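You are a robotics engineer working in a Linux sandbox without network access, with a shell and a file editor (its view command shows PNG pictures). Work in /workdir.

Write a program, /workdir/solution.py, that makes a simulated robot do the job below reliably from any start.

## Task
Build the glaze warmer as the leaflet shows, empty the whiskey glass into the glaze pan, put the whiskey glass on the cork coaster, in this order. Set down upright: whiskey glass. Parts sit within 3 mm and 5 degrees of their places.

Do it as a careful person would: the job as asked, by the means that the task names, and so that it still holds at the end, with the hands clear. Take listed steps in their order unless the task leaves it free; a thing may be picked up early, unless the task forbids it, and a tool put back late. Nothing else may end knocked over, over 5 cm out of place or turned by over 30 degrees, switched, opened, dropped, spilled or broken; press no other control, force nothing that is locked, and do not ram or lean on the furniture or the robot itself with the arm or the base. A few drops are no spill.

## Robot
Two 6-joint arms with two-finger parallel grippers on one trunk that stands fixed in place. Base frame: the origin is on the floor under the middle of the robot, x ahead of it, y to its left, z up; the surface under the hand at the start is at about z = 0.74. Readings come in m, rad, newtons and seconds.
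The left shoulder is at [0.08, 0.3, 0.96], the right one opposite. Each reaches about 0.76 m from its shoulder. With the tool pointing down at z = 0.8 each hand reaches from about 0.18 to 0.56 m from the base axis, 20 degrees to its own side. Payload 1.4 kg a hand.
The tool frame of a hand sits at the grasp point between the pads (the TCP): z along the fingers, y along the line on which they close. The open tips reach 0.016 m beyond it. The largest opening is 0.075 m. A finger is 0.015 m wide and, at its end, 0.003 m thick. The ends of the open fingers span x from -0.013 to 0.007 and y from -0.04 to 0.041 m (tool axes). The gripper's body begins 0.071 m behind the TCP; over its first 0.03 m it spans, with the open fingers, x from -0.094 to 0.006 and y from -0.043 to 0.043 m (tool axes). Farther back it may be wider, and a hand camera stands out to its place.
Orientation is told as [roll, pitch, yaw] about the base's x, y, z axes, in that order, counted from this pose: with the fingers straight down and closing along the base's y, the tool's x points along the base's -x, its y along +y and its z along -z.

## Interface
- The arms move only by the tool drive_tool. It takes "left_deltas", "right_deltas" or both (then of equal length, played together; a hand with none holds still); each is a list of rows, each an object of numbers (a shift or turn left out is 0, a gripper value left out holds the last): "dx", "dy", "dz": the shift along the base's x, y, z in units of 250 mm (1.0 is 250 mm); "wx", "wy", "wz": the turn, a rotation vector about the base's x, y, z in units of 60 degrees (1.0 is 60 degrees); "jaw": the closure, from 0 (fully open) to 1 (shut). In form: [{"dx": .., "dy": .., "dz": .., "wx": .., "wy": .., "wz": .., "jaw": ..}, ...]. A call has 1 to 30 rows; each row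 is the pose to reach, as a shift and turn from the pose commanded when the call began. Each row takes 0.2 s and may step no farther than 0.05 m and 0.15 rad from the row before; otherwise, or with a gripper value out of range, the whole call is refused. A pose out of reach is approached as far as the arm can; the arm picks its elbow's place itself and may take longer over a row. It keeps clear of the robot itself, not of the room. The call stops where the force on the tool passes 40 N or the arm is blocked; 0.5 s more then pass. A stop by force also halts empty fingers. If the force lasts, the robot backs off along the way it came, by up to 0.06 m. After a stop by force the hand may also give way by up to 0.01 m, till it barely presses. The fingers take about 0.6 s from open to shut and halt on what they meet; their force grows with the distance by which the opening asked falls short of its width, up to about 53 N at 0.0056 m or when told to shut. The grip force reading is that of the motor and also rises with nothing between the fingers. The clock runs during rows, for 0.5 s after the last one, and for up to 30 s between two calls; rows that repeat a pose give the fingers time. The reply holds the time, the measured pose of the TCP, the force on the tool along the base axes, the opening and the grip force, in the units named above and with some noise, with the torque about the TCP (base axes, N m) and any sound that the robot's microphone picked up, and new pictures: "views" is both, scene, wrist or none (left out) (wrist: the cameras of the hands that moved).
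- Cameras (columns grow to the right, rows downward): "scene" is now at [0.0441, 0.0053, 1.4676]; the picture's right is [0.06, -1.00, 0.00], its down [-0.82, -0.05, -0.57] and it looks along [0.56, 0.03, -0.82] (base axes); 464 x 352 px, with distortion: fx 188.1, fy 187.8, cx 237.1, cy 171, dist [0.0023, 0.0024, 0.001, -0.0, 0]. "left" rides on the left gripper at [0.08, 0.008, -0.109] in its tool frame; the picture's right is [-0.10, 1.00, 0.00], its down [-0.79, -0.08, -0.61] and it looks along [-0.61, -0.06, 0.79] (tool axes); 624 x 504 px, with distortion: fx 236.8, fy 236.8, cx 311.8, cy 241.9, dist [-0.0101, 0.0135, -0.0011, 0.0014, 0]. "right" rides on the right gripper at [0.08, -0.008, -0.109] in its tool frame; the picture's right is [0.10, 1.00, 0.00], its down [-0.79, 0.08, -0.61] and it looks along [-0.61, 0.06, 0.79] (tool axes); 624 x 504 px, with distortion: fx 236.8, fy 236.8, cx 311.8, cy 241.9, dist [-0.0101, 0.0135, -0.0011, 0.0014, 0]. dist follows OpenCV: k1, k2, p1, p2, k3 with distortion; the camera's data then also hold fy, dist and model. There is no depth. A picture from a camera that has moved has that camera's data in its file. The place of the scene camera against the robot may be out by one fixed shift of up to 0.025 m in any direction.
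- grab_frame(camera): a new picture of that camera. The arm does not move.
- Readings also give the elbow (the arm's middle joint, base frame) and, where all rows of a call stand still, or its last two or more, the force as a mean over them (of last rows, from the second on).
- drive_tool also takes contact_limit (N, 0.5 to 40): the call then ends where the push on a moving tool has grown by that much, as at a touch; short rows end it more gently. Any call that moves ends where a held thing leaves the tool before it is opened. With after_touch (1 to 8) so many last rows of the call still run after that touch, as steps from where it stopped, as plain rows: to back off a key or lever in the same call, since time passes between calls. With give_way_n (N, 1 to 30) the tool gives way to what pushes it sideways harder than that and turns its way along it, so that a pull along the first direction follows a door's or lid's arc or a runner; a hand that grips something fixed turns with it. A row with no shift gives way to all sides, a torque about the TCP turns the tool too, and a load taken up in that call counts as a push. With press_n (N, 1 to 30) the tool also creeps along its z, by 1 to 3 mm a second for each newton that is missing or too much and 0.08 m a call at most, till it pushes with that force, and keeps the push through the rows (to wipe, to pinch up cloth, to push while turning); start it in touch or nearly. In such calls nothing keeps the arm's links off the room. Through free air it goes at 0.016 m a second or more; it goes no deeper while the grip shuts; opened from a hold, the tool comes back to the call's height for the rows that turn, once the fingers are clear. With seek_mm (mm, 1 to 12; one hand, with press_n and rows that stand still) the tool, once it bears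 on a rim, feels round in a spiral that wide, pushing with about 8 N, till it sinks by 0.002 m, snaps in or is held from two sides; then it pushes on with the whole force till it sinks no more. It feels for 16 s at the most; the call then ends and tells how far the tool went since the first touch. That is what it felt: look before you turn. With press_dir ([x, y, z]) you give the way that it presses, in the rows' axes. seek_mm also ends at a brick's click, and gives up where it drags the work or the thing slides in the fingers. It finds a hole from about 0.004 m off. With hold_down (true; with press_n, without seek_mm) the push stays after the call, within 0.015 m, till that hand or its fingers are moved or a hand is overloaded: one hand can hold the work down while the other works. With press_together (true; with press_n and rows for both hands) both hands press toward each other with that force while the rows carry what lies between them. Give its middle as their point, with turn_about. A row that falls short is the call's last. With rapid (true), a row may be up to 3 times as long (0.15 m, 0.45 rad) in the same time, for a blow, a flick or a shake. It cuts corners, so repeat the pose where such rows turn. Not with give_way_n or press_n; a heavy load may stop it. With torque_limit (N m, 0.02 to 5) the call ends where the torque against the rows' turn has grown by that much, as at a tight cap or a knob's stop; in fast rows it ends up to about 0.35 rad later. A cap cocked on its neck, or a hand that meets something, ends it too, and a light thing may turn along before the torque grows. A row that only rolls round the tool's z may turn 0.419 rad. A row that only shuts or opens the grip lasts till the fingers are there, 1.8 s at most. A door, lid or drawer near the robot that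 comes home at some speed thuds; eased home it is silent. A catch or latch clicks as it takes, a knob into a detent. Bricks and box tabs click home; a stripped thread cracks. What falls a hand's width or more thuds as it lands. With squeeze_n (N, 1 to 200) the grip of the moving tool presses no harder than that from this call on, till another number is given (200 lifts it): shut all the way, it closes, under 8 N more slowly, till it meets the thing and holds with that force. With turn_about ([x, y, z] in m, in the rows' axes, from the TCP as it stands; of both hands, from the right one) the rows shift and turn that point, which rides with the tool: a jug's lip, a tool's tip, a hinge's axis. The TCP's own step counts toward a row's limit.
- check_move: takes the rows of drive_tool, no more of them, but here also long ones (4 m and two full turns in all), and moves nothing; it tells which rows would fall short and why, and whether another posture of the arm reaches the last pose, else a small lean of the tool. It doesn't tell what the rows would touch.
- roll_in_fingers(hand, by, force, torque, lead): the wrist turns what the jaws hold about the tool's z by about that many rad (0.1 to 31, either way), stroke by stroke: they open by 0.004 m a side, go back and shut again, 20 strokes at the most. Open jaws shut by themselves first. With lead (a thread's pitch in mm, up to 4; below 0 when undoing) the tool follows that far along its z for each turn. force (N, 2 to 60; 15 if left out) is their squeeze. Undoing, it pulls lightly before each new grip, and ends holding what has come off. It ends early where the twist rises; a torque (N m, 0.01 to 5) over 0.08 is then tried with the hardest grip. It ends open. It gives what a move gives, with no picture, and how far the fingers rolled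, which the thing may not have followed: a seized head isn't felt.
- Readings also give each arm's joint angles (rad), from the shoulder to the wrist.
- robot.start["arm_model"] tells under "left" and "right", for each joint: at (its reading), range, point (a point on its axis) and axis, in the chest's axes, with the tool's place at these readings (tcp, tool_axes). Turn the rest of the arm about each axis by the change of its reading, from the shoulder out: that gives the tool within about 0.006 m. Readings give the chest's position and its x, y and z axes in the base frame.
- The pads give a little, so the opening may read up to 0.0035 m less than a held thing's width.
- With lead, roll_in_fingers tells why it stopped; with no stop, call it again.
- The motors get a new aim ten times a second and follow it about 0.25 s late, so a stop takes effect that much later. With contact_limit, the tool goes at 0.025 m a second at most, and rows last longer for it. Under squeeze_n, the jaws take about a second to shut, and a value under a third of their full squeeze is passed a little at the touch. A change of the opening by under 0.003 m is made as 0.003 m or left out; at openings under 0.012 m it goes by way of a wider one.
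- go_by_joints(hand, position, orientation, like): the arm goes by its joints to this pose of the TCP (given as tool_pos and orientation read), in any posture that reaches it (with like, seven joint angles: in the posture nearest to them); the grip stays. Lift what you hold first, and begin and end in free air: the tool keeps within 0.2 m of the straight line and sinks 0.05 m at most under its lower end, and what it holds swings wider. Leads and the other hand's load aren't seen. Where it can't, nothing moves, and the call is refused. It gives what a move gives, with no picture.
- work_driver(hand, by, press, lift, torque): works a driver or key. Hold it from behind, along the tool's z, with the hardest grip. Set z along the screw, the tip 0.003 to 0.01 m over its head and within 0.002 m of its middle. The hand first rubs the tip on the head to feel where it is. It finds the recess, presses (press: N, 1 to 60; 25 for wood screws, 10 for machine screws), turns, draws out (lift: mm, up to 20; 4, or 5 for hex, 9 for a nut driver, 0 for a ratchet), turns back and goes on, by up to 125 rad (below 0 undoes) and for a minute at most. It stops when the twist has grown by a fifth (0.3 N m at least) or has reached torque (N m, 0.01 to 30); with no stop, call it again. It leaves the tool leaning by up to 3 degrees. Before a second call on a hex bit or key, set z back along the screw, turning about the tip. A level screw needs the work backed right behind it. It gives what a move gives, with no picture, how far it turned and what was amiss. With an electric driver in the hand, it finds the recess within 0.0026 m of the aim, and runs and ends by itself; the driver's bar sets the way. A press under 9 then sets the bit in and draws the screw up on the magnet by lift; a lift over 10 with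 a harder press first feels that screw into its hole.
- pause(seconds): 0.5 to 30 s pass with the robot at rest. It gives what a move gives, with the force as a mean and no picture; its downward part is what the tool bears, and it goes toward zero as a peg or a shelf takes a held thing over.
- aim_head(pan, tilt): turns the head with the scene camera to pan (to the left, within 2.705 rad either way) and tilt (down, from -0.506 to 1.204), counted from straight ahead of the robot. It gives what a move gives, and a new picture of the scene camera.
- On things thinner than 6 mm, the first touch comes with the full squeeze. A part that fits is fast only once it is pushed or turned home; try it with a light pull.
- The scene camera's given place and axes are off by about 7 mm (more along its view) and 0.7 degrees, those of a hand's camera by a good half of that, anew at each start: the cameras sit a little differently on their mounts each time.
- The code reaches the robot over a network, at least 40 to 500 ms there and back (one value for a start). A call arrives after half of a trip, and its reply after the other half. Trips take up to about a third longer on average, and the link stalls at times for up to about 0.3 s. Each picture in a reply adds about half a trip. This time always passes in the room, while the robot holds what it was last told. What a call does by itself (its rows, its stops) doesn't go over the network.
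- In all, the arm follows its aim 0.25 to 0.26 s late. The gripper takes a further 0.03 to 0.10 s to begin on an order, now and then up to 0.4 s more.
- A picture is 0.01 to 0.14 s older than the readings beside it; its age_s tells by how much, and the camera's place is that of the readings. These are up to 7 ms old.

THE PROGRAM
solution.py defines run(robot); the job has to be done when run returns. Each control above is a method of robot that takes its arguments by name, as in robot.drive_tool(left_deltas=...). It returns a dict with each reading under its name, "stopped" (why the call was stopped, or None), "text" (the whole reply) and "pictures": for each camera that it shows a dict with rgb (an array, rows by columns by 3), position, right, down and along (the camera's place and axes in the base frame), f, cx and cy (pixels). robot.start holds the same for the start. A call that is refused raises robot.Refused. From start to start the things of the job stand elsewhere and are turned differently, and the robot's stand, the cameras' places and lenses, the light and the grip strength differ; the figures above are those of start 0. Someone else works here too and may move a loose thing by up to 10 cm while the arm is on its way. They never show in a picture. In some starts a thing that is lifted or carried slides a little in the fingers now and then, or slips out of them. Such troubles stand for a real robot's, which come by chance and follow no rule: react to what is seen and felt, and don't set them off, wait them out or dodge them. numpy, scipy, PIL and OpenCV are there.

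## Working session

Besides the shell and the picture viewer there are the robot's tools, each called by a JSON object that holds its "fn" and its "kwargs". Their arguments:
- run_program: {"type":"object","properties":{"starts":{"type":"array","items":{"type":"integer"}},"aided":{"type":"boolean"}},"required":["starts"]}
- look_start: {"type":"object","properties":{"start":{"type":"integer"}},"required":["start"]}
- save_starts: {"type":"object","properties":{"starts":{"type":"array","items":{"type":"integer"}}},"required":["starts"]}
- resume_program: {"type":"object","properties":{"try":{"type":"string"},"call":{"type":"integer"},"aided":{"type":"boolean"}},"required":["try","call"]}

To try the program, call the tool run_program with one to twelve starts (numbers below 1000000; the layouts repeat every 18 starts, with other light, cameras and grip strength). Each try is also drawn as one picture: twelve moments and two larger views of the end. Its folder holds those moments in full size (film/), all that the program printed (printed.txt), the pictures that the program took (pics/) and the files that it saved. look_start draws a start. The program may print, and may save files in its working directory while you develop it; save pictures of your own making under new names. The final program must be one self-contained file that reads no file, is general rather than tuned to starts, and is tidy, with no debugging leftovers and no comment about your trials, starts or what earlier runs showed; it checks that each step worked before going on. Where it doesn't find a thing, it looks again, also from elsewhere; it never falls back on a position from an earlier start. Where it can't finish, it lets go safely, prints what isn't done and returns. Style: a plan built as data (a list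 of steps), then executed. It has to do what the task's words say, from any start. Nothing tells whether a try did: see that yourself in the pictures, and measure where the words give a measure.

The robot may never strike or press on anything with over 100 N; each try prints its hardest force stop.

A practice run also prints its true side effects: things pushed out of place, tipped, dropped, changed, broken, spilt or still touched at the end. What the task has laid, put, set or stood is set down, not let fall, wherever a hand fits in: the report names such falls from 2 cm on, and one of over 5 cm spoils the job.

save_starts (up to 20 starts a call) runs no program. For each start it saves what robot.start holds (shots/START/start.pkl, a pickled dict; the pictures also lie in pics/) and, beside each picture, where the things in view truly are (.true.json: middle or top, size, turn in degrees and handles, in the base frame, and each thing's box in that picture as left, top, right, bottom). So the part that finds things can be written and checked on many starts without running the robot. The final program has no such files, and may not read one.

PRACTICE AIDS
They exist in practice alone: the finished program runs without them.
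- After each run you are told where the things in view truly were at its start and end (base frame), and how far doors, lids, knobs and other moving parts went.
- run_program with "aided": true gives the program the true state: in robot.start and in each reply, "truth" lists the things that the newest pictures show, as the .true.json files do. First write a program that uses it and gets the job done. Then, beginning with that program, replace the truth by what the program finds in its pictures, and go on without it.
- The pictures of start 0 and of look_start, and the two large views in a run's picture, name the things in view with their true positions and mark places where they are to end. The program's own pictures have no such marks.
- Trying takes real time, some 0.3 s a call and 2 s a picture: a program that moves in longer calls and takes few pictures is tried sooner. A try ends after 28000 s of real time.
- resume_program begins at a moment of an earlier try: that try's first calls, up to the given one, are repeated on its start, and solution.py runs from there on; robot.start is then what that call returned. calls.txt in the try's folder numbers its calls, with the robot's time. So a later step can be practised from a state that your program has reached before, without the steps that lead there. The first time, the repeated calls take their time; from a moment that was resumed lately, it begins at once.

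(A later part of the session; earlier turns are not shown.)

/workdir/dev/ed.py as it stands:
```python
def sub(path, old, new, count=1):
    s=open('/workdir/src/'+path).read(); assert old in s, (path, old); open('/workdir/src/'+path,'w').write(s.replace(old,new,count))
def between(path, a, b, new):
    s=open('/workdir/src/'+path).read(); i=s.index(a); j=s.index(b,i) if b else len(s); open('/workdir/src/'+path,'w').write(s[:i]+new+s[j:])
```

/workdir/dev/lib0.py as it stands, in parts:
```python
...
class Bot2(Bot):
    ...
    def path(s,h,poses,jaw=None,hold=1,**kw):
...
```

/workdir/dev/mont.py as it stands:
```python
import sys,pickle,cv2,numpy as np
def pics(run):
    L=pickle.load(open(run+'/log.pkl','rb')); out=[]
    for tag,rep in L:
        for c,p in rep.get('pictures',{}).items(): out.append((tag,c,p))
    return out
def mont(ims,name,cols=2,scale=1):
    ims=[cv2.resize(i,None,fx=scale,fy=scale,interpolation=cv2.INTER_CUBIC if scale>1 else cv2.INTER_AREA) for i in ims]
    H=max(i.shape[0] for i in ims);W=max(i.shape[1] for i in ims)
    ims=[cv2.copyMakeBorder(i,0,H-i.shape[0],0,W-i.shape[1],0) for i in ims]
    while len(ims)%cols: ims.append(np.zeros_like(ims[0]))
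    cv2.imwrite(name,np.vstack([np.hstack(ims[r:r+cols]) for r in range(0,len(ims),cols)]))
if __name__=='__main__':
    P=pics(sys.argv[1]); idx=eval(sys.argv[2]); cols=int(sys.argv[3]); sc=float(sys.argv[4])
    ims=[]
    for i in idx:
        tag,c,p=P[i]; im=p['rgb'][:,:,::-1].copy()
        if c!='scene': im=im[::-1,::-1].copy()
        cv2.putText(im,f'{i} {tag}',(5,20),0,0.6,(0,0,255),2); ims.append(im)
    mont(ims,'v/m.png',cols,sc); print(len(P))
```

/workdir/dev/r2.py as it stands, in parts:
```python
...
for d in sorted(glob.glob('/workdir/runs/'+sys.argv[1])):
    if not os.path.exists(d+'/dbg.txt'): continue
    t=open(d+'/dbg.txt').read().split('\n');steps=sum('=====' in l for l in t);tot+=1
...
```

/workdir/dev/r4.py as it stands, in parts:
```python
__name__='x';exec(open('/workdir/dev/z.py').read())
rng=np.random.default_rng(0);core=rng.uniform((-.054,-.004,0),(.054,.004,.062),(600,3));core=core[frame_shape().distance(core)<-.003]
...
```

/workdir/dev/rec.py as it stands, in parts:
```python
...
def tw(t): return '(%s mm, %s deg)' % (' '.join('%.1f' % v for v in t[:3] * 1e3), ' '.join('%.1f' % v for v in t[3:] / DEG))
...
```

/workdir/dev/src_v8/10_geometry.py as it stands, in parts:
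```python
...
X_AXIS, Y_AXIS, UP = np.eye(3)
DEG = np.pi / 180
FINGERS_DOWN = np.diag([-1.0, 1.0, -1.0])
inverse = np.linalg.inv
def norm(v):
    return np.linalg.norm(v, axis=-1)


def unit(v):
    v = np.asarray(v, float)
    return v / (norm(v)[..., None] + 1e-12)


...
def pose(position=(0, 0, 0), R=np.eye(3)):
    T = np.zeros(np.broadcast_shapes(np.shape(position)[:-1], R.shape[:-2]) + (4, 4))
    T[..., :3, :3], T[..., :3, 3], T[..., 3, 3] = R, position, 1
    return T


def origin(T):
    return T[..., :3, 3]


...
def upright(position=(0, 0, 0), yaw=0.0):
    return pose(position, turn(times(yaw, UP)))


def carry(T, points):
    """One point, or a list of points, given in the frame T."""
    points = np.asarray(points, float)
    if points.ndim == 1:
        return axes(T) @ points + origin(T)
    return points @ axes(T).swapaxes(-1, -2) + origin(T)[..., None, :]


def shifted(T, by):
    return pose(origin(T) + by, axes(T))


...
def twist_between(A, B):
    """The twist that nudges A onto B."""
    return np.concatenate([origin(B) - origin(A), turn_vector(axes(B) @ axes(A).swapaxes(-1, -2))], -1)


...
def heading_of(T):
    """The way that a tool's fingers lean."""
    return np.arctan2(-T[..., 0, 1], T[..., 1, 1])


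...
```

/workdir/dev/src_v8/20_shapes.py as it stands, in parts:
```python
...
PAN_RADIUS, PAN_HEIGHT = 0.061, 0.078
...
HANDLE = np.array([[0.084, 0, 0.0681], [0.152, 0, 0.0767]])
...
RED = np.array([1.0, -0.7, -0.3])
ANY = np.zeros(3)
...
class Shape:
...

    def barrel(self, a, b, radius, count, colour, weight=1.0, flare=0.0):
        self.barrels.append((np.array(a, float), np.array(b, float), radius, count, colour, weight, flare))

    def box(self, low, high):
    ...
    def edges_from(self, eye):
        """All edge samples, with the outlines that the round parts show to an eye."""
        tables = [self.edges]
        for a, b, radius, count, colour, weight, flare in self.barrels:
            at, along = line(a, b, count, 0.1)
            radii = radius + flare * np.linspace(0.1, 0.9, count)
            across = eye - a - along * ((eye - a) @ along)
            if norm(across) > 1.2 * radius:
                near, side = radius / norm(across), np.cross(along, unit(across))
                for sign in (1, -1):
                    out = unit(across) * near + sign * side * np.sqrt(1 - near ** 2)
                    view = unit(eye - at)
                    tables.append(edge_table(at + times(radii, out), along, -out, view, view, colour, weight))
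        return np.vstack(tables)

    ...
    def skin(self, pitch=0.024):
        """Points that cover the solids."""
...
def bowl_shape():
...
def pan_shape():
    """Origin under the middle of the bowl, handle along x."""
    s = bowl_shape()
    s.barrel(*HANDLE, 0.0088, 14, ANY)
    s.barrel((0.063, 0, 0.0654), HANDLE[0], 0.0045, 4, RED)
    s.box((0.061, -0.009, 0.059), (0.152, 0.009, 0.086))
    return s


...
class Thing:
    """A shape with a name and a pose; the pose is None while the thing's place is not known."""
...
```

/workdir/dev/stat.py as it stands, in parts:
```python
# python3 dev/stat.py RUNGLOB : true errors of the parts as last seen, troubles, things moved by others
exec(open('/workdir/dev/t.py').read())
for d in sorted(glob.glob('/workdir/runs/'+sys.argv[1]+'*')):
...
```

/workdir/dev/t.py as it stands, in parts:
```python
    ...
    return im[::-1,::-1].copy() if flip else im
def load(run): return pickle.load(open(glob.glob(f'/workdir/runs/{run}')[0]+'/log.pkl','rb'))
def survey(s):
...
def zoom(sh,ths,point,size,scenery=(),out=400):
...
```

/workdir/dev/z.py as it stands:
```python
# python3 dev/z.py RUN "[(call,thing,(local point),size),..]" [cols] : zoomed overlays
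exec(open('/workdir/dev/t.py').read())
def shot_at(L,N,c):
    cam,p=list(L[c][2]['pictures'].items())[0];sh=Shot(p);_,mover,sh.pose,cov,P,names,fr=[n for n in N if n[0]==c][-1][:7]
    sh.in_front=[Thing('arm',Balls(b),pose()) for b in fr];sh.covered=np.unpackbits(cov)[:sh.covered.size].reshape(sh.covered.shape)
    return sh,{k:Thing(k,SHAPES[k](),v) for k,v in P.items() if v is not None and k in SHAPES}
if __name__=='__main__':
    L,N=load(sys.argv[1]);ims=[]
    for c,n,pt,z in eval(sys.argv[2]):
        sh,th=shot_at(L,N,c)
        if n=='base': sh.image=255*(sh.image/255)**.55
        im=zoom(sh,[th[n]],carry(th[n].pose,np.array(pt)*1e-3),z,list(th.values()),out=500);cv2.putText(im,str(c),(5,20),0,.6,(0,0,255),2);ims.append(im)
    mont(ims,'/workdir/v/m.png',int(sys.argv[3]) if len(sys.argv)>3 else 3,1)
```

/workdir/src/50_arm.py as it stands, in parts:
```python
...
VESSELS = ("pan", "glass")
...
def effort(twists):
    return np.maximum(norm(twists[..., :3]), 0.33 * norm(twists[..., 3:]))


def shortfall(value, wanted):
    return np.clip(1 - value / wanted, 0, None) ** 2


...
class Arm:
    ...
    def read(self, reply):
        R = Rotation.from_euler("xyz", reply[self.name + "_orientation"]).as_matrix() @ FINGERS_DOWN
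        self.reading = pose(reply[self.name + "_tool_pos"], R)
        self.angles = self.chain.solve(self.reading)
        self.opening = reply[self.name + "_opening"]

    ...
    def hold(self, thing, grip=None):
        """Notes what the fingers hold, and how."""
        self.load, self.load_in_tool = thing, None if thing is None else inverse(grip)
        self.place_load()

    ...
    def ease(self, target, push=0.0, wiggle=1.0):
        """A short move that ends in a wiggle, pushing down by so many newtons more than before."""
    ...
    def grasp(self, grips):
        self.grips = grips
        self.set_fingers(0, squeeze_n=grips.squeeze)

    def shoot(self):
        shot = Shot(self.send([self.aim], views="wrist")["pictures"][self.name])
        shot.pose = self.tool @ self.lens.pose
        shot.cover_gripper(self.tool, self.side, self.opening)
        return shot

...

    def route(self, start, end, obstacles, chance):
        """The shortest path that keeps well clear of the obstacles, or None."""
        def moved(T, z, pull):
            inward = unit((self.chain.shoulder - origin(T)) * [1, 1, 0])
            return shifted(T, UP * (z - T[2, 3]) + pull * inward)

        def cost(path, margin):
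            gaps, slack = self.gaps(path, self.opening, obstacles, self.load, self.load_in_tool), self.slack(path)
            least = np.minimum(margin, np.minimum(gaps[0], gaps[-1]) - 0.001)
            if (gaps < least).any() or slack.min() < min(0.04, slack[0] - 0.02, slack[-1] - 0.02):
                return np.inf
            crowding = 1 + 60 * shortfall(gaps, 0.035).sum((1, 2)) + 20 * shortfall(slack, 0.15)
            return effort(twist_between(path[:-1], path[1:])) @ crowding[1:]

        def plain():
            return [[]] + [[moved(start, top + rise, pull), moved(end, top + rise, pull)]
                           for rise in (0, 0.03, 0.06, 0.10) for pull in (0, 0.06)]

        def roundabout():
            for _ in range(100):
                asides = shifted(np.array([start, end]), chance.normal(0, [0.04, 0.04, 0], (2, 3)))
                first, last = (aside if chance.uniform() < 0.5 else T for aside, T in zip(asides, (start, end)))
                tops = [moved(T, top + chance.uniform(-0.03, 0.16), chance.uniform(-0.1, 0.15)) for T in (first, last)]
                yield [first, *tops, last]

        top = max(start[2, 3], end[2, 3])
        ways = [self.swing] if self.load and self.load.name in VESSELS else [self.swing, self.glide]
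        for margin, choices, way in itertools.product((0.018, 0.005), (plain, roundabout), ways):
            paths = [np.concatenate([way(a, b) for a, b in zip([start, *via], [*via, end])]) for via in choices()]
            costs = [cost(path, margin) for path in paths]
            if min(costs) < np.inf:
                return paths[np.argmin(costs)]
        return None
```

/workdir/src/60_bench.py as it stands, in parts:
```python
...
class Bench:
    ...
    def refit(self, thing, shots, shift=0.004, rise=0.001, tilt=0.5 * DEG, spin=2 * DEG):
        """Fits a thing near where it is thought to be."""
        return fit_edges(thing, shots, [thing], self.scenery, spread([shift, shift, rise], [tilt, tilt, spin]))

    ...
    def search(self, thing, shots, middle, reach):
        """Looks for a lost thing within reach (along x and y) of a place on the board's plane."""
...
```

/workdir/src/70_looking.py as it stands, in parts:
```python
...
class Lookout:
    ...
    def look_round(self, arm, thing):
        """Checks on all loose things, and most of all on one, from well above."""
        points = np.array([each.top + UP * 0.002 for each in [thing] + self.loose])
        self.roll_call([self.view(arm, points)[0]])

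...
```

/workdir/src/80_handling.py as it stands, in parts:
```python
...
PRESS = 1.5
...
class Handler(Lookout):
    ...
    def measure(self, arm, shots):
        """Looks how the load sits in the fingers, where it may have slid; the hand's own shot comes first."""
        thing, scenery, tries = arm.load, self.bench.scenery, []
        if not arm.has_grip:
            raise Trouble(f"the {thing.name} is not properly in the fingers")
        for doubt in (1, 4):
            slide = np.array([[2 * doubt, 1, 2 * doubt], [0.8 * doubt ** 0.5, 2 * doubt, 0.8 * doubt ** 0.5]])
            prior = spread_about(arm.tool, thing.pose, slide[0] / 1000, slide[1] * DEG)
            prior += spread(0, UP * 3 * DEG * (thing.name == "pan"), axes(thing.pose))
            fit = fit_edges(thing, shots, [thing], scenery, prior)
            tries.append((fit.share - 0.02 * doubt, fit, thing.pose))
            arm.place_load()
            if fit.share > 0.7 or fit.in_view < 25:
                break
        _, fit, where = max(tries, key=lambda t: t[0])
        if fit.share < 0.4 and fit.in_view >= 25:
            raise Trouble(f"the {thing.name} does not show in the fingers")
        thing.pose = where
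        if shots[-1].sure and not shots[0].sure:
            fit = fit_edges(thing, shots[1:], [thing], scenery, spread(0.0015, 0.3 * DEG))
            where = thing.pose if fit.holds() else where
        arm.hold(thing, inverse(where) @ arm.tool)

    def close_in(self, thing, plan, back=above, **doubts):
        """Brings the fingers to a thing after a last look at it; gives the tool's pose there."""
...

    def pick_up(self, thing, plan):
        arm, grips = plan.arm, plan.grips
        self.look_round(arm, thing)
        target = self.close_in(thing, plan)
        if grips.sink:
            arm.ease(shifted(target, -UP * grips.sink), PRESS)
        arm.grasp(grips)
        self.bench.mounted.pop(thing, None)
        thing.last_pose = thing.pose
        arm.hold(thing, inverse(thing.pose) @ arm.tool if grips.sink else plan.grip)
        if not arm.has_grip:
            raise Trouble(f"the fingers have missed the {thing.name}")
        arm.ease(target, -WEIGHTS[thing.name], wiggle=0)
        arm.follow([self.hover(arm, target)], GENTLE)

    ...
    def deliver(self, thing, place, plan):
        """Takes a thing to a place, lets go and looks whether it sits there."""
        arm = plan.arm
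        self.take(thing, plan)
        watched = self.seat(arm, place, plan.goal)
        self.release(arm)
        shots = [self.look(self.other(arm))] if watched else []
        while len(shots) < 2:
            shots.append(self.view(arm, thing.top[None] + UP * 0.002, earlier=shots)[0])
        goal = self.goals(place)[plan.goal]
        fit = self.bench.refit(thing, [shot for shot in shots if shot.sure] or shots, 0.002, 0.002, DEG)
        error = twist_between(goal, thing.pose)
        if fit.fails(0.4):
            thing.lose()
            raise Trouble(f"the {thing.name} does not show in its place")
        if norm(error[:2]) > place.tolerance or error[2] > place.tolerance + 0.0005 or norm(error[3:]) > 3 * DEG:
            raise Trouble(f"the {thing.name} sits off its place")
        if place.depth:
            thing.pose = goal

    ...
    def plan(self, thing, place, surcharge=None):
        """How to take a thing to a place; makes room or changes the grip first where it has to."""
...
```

```bash
cd /workdir; export OMP_NUM_THREADS=1 OPENBLAS_NUM_THREADS=1; python3 dev/stat.py 023 | cut -d' ' -f1,10-; cat > dev/p5.py <<'E'
# pan yaw: estimate after each measure vs truth
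exec(open('/workdir/dev/t.py').read())
import re
for d in sorted(glob.glob('/workdir/runs/'+sys.argv[1])):
    L,N=load(d.split('/')[-1]);o=[];tr={}
    last=None
    for i,(n,k,r) in enumerate(L):
        for t in r.get('truth',[]):
            if 'pan' in t['name']: last=t['yaw']
        tr[i]=last
    seat=False
    for ln in open(d+'/dbg.txt'):
        c=int(ln[1:ln.index(']')])
        if '-- seat' in ln: seat='seat pan' in ln;o+=['|'] if seat else []
        if seat and 'measured (' in ln: o.append('%d:%.1f/%d'%(c,float(ln.split()[-2]),tr[c]-135))
        m=re.search(r'fit \[\d+, \d+\] pan share (\S+) of (\d+) .* (\S+) deg\) sd .* (\S+) deg',ln)
        if seat and m: o.append('[%s %s s%s]'%(m[1],m[3],m[4]))
        if '=====' in ln: seat=False
    print(d[-12:],' '.join(o)[:520])
E
python3 dev/p5.py "023_start*"
```

```text
023_start198 pan 0.8/-0/0/0 glass 1.0/43/0
023_start204 pan 0.1/-0/1/0 glass 3.2/43/0
023_start205 pan 0.9/-0/-1/0 glass 2.8/43/0
023_start209 pan 0.9/-0/-1/0 glass 6.1/43/0
023_start210 pan 0.7/-0/0/0 glass 2.2/43/0
023_start211 pan 1.4/-0/1/0 glass 1.0/43/0
023_start212 pan 0.8/-0/2/0 glass 3.6/43/0
023_start213 pan 1.8/-0/-3/0 glass 1.0/43/0
023_start198 | | [0.80 -0.7 s0.2] 190:-0.6/-2 [0.78 1.5 s0.2] 194:1.4/-2 [0.81 0.2 s0.2] 201:-0.0/-3 [0.87 -3.5 s0.1] | [0.85 -0.2 s0.1] 224:-0.5/-1 [0.80 3.7 s0.1] 227:3.6/4 [0.82 0.0 s0.1] 234:0.1/0 [0.89 0.4 s0.1]
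023_start204 | [0.94 0.0 s0.3] [0.93 -0.2 s0.1] [0.13 -0.0 s0.3] [0.21 -1.3 s0.3] | [0.54 0.0 s0.1] [0.54 -0.0 s0.1] 185:-0.4/-1 [0.56 -1.3 s0.2] [0.54 -0.3 s0.4] 189:-1.1/0 [0.79 1.2 s0.1] 196:1.3/1 [0.90 0.0 s0.1]
023_start205 | [0.71 1.2 s0.9] 162:0.4/-1 [0.73 -0.1 s0.5] 166:-0.0/-1 [0.74 1.1 s0.4] 173:1.0/-1 [0.76 -2.0 s0.2] | [0.80 -0.8 s0.2] 200:-1.2/-1 [0.69 -0.8 s0.2] [0.70 -0.8 s0.2] 203:-1.1/-1 [0.78 -0.1 s0.1] 209:0.0/0 [0.82 0.2 s0.1]
023_start209 | [0.75 0.3 s0.2] 179:1.1/1 [0.76 0.2 s0.2] 183:-0.2/0 [0.79 -0.6 s0.2] 187:-1.0/-1 [0.85 0.2 s0.1]
023_start210 | [0.85 -3.2 s0.1] 211:-2.6/-2 [0.85 -0.2 s0.2] 215:-0.1/0 [0.81 0.2 s0.2] 220:0.2/0 [0.90 0.2 s0.1]
023_start211 | [0.79 0.3 s0.3] 175:0.6/1 [0.83 -0.2 s0.2] 179:-0.3/0 [0.84 0.1 s0.3] 184:-0.1/1 [0.89 0.7 s0.1]
023_start212 | [0.49 -0.1 s0.1] [0.49 -0.1 s0.1] 166:-0.6/-1 [0.51 -1.4 s0.4] [0.50 -1.9 s0.4] 171:-1.5/-1 [0.66 1.6 s0.1] [0.66 1.6 s0.1] 177:1.7/1 [0.81 -0.1 s0.1]
023_start213 | [0.81 3.3 s0.4] 164:3.7/2 [0.86 1.0 s0.4] 167:1.0/-1 [0.82 -0.1 s0.3] 174:-0.3/-3 [0.83 -2.3 s0.2]
```

```bash
cd /workdir; export OMP_NUM_THREADS=1 OPENBLAS_NUM_THREADS=1; cat > dev/p6.py <<'E'
__name__='x';exec(open('/workdir/dev/z.py').read())
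ims=[]
for run,cs,nm,pt,sz in eval(sys.argv[1]):
    L,N=load(run)
    for c in cs:
        n=[n for n in N if n[0]==c and n[1]==nm][-1]
        sh,th=shot_at(L,[n],c)
        im=zoom(sh,[th[nm]],carry(th[nm].pose,pt),sz,list(th.values()),out=int(sys.argv[3]) if len(sys.argv)>3 else 450);cv2.putText(im,'%s %d'%(run[9:],c),(5,20),0,.5,(0,0,255),2);ims.append(im)
mont(ims,'/workdir/v/m.png',int(sys.argv[2]) if len(sys.argv)>2 else 4,1)
E
python3 dev/p6.py "[(r,c,'pan',(0.04,0,.06),.28) for r,c in (('023_start213',(173,174)),('023_start205',(172,173)),('023_start198',(200,201)),('023_start212',(170,171)))]" && echo ok
```

```text
ok
```

View /workdir/v/m.png

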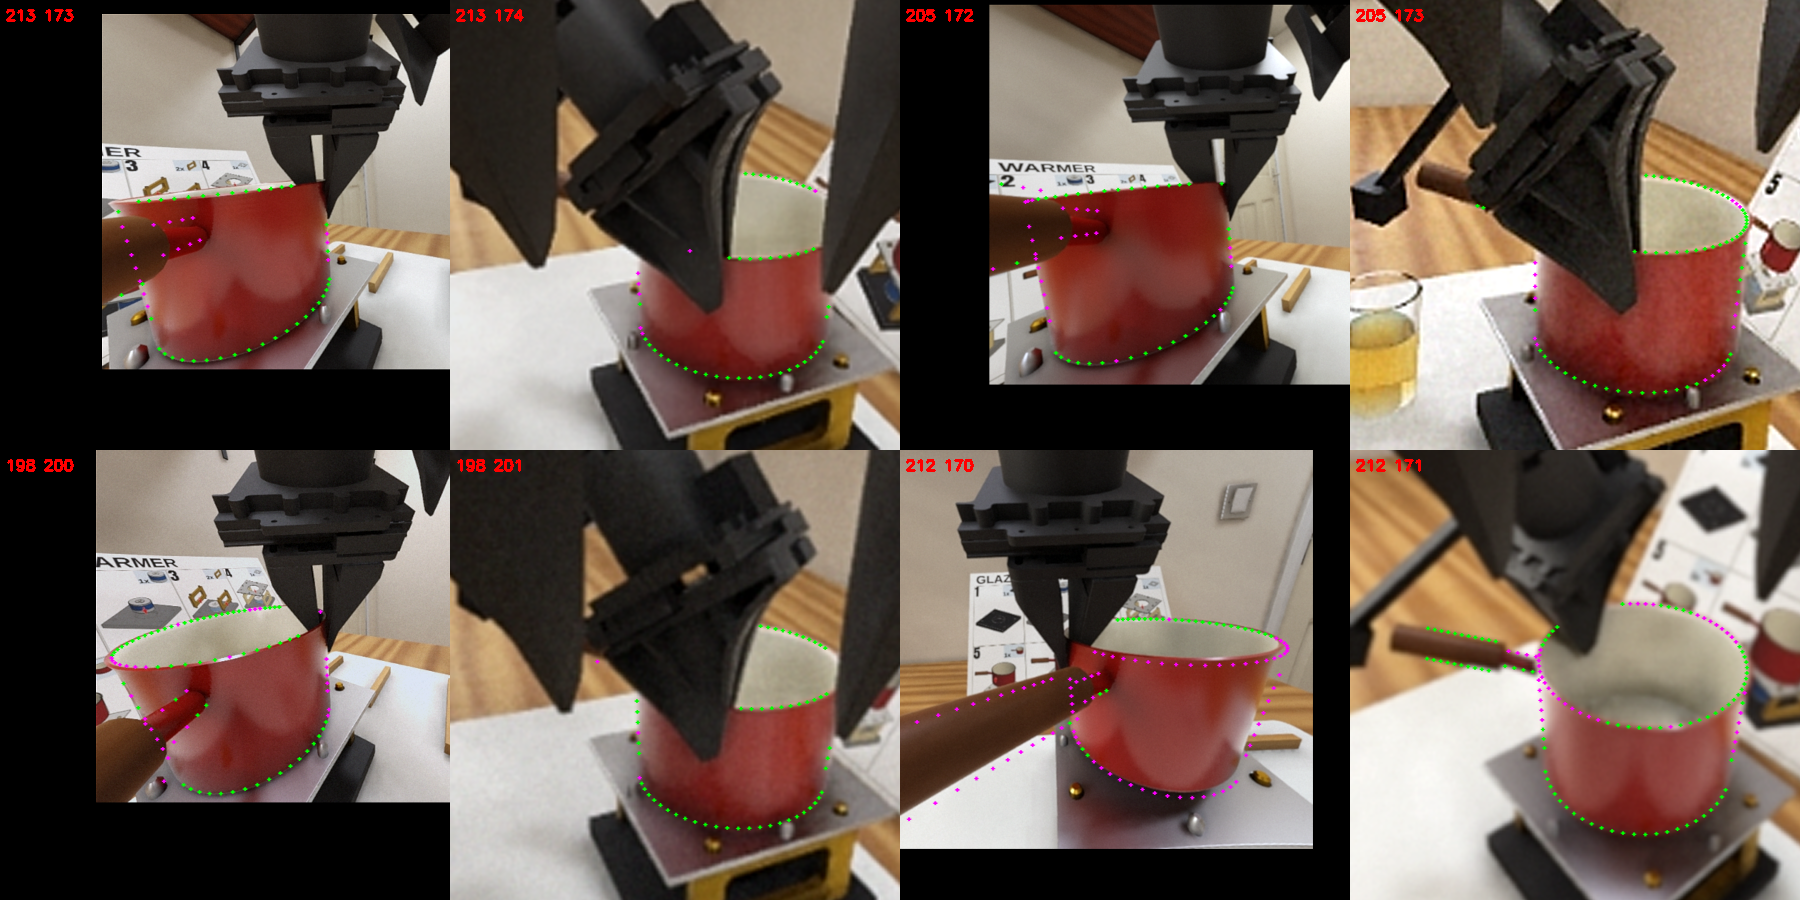

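```bash
cd /workdir; export OMP_NUM_THREADS=1 OPENBLAS_NUM_THREADS=1; cat > dev/p7.py <<'E'
# true turn of the pan as the fingers close, by lean and way
exec(open('/workdir/dev/t.py').read())
import os
rows=[]
for d in sorted(sum((glob.glob('/workdir/runs/'+g) for g in sys.argv[1:]),[])):
    if not os.path.exists(d+'/dbg.txt') or 'seat pan' not in open(d+'/dbg.txt').read(): continue
    L,N=load(d.split('/')[-1]);prev=None
    for i,(n,k,r) in enumerate(L):
        t=[t for t in r.get('truth',[]) if 'pan' in t['name']]
        if not t: continue
        t=t[0]
        if prev and k.get('squeeze_n')==200:
            a='left' if 'left_deltas' in k else 'right'
            p=np.array(r[a+'_tool_pos']);R=Rotation.from_euler('xyz',r[a+'_orientation']).as_matrix()@FINGERS_DOWN;T=pose(p,R)
            c=np.array(t['centre'])[:2]-.0445*np.array([np.cos(t['yaw']*DEG),np.sin(t['yaw']*DEG)])
            if abs(norm(c-p[:2])-.06)<.03 and r[a+'_opening']<.01 and r[a+'_opening']>.002:
                h=heading_of(T);way=np.sign(np.cos(h)*(c-p[:2])[1]-np.sin(h)*(c-p[:2])[0])
                t2=[x for x in L[i+2][2].get('truth',[]) if 'pan' in x['name']] or [t]
                rows.append((np.arccos(-R[2,2])/DEG,way,a=='left',way*((t['yaw']-prev['yaw']+180)%360-180),way*((t2[0]['yaw']-prev['yaw']+180)%360-180),prev['tilt']))
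        prev=t
rows=np.array(sorted(rows));print(len(rows))
for lo in range(0,60,10):
    m=(rows[:,0]>=lo)&(rows[:,0]<lo+10)
    if m.any(): print(lo,m.sum(),'mean %.1f sd %.1f'%(rows[m,3].mean(),rows[m,3].std()),' '.join('%s%+d:%d/%d'%('rl'[int(r[2])],r[1],r[3],r[4]) for r in rows[m]))
E
python3 dev/p7.py "01[4-9]*" "02*"
```

```text
55
20 6 mean -2.2 sd 1.1 l-1:-3/-2 l-1:-4/-3 r+1:-2/-2 r+1:-1/-1 r+1:-1/-1 r-1:-2/-1
30 24 mean -1.9 sd 1.9 r-1:-1/-1 l+1:-3/-3 l-1:-3/-3 l-1:-4/-3 l-1:-4/-4 l-1:-4/-4 l+1:-1/0 l-1:-2/-2 r+1:0/1 r+1:0/0 r+1:0/1 r+1:0/0 r+1:-2/-2 r+1:-2/-2 l-1:-4/-3 r-1:1/1 r+1:-3/-3 r+1:2/3 r+1:-2/-1 l-1:-4/-3 l-1:-3/-3 l-1:-3/-2 l-1:-5/-4 r+1:1/2
40 16 mean 1.9 sd 1.8 l+1:-1/0 r+1:1/2 l-1:1/1 l-1:0/1 l+1:2/2 l-1:2/2 l-1:1/2 l+1:-1/0 l+1:1/1 l+1:3/3 l+1:3/3 l+1:1/1 l+1:3/3 l+1:5/5 l+1:5/5 l+1:4/4
50 9 mean 2.0 sd 1.2 l+1:4/5 l+1:1/2 r-1:0/0 l+1:3/4 l+1:2/3 l-1:2/2 r+1:3/3 r+1:1/2 l-1:2/2
```

```bash
cd /workdir; export OMP_NUM_THREADS=1 OPENBLAS_NUM_THREADS=1; cat > dev/p8.py <<'E'
# can the pan's turn at the grasp be told from the settle error and the first in-hand fit?
exec(open('/workdir/dev/t.py').read())
import os,re
rows=[]
def nums(s): return np.array([float(x) for x in re.findall(r'-?\d+\.\d+',s)])
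for d in sorted(sum((glob.glob('/workdir/runs/'+g) for g in sys.argv[1:]),[])):
    if not os.path.exists(d+'/dbg.txt') or 'seat pan' not in open(d+'/dbg.txt').read(): continue
    L,N=load(d.split('/')[-1]);prev=None;D=open(d+'/dbg.txt').read().split('\n')
    for i,(n,k,r) in enumerate(L):
        t=[t for t in r.get('truth',[]) if 'pan' in t['name']]
        if not t: continue
        t=t[0]
        if prev and k.get('squeeze_n')==200:
            a='left' if 'left_deltas' in k else 'right'
            p=np.array(r[a+'_tool_pos']);R=Rotation.from_euler('xyz',r[a+'_orientation']).as_matrix()@FINGERS_DOWN;T=pose(p,R)
            bc=lambda t:np.array(t['centre'])[:2]-.0445*np.array([np.cos(t['yaw']*DEG),np.sin(t['yaw']*DEG)])
            c=bc(t)
            if abs(norm(c-p[:2])-.06)<.03 and .002<r[a+'_opening']<.01 and prev['tilt']<3:
                h=heading_of(T);u=np.array([np.cos(h),np.sin(h),0]);way=np.sign(u[0]*(c-p[:2])[1]-u[1]*(c-p[:2])[0])
                e=[l for l in D if l.startswith('[%d] ease'%(i-1))];f=[l for l in D if l.startswith('[%d]   fit'%(i+3)) and ' pan share' in l]
                if e and f:
                    err=nums(e[0][e[0].index('err'):])[:6];sh=[nums(l)[0]-.06*k for k,l in enumerate(f[:2])];tw=nums(f[int(np.argmax(sh))])[1:7]
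                    at=tw[:3]+np.cross(tw[3:]*DEG,[0,0,62])
                    rows.append((np.arccos(-R[2,2])/DEG,way*((t['yaw']-prev['yaw']+180)%360-180),(c-bc(prev))@u[:2]*1e3,err[:3]@u,at@u,way*err[5],tw[:3]@u))
        prev=t
r=np.array(rows);print(len(r),'sd yaw',r[:,1].std(), 'means',r.mean(0))
def reg(name,cols):
    A=np.c_[np.ones(len(r)),np.array(cols).T];x=np.linalg.lstsq(A,r[:,1],rcond=None)[0];print(name,x.round(2),'res %.2f'%(r[:,1]-A@x).std())
reg('true shift',[r[:,2]]);reg('lean',[r[:,0]>38]);reg('err',[r[:,3]]);reg('lean+err',[r[:,0]>38,r[:,3],r[:,5]]);reg('fit',[r[:,4]]);reg('fit0',[r[:,6]]);reg('err+fit',[r[:,3],r[:,4]]);reg('all',[r[:,0]>38,r[:,3],r[:,4],r[:,5]])
E
python3 dev/p8.py "01[4-9]*" "02*"
```

```text
47 sd yaw 2.509195402179671 means [40.4566  0.0426 -0.0309 -0.3748  0.6165  0.017   0.6507]
true shift [ 0.01 -0.97] res 0.55
lean [-2.05  3.78] res 1.66
err [-0.39 -1.14] res 2.42
lean+err [-2.34  3.52 -1.03  3.12] res 1.47
fit [ 0.57 -0.85] res 1.46
fit0 [ 0.61 -0.87] res 1.48
err+fit [ 0.14 -1.14 -0.85] res 1.30
all [-0.84  1.45 -1.09 -0.59  2.29] res 1.15
```

```bash
cd /workdir; export OMP_NUM_THREADS=1 OPENBLAS_NUM_THREADS=1; cat > /tmp/e.py <<'E'
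exec(open('/workdir/dev/ed.py').read())
between('50_arm.py','    def route(self, start, end, obstacles, chance):',None,'''    def route(self, start, end, obstacles, chance):
        """The shortest path that keeps well clear of the obstacles, or None."""
        def room(path):
            return self.gaps(path, self.opening, obstacles, self.load, self.load_in_tool), self.slack(path)

        def cost(path):
            gaps, slack = room(path)
            if (gaps < np.minimum(margin, end_gaps - 0.001)).any() or slack.min() < min(0.04, end_slack - 0.02):
                return np.inf
            crowding = 1 + 60 * shortfall(gaps, 0.035).sum((1, 2)) + 20 * shortfall(slack, 0.15)
            return effort(twist_between(path[:-1], path[1:])) @ crowding[1:]

        def through(*poses):
            return np.concatenate([way(a, b) for a, b in zip(poses, poses[1:])])

        def over(T, rise, pull):
            inward = unit((self.chain.shoulder - origin(T)) * [1, 1, 0])
            return shifted(T, UP * (max(start[2, 3], end[2, 3]) + rise - T[2, 3]) + pull * inward)

        def plain():
            return [way(start, end)] + [through(start, over(start, rise, pull), over(end, rise, pull), end)
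                                        for rise in (0, 0.03, 0.06, 0.10) for pull in (0, 0.06)]

        def climbs(T):
            """A few clear ways up from a pose, most of which begin with a step aside."""
            steps = chance.normal(0, [0.05, 0.05, 0], (200, 3)) * (chance.uniform(size=(200, 1)) < 0.7)
            paths = (through(T, aside, over(aside, *chance.uniform((-0.03, -0.1), (0.16, 0.15))))
                     for aside in shifted(T, steps))
            return itertools.islice((path for path in paths if cost(path) < np.inf), 9)

        def roundabout():
            return [np.concatenate([up, way(up[-1], down[-1]), down[::-1]])
                    for up, down in itertools.product(climbs(start), climbs(end))]

        end_gaps, end_slack = (values.min(0) for values in room(np.array([start, end])))
        ways = [self.swing] if self.load and self.load.name in VESSELS else [self.swing, self.glide]
        for margin, choices, way in itertools.product((0.018, 0.005), (plain, roundabout), ways):
            best = min(choices(), key=cost, default=None)
            if best is not None and cost(best) < np.inf:
                return best
        return None


''')
# the handle is no guide from close by
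sub('20_shapes.py','''    def barrel(self, a, b, radius, count, colour, weight=1.0, flare=0.0):
        self.barrels.append((np.array(a, float), np.array(b, float), radius, count, colour, weight, flare))
''','''    def barrel(self, a, b, radius, count, colour, weight=1.0, flare=0.0, nearest=0.0):
        """A round bar from a to b, whose outline counts from a nearest distance on."""
        self.barrels.append((np.array(a, float), np.array(b, float), radius, count, colour, weight, flare, nearest))
''')
sub('20_shapes.py','weight, flare in self.barrels:','weight, flare, nearest in self.barrels:')
sub('20_shapes.py','if norm(across) > 1.2 * radius:','if norm(across) > max(1.2 * radius, nearest):')
sub('20_shapes.py','s.barrel(*HANDLE, 0.0088, 14, ANY)','s.barrel(*HANDLE, 0.0088, 14, ANY, nearest=0.1)')
sub('20_shapes.py','HANDLE[0], 0.0045, 4, RED)','HANDLE[0], 0.0045, 4, RED, nearest=0.1)')
sub('80_handling.py','UP * 3 * DEG * (thing.name == "pan")','UP * 1.5 * DEG * (thing.name == "pan")')
sub('80_handling.py','''    def pick_up(self, thing, plan):''','''    def pinch_rim(self, arm, pan, grips):
        """Shuts the fingers on the pan's rim; gives the angle by which that swivels it, from the shift of its bowl."""
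        def spoke():
            self.bench.refit(bowl, [arm.shoot()], 0.003)
            return bowl.position - fingers

        bowl, fingers = Thing("pan", bowl_shape(), pan.pose), origin(arm.tool)
        before = spoke()
        arm.grasp(grips)
        return np.cross(before, spoke())[2] / PAN_RADIUS ** 2

    def pick_up(self, thing, plan):''')
sub('80_handling.py','''        arm, grips = plan.arm, plan.grips
        self.look_round(arm, thing)
        target = self.close_in(thing, plan)
        if grips.sink:
            arm.ease(shifted(target, -UP * grips.sink), PRESS)
        arm.grasp(grips)
        self.bench.mounted.pop(thing, None)
        thing.last_pose = thing.pose
        arm.hold(thing, inverse(thing.pose) @ arm.tool if grips.sink else plan.grip)
''','''        arm, grips, grip = plan.arm, plan.grips, plan.grip
        self.look_round(arm, thing)
        target = self.close_in(thing, plan)
        if thing.name == "pan":
            grip = upright(yaw=-self.pinch_rim(arm, thing, grips)) @ grip
        elif grips.sink:
            arm.ease(shifted(target, -UP * grips.sink), PRESS)
            arm.grasp(grips)
            grip = inverse(thing.pose) @ arm.tool
        else:
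            arm.grasp(grips)
        self.bench.mounted.pop(thing, None)
        thing.last_pose = thing.pose
        arm.hold(thing, grip)
''')
sub('80_handling.py','''        if norm(error[:2]) > place.tolerance or error[2] > place.tolerance + 0.0005 or norm(error[3:]) > 3 * DEG:
''','''        drift = thing.top - Thing(thing.name, thing.shape, goal).top
        if norm(error[:2]) > place.tolerance or max(error[2], norm(drift[:2])) > place.tolerance + 0.0005 or norm(error[3:]) > 3 * DEG:
''')
E
python3 /tmp/e.py; grep -n "mounted.pop" src/*.py; python3 - <<'E'
exec(open('/workdir/dev/t.py').read())
s=pan_shape().skin();print(s.mean(0),(s.min(0)+s.max(0))/2)
E
```

```text
src/80_handling.py:105:        self.bench.mounted.pop(thing, None)
[0.0227 0.     0.0469] [0.0455 0.     0.043 ]
```

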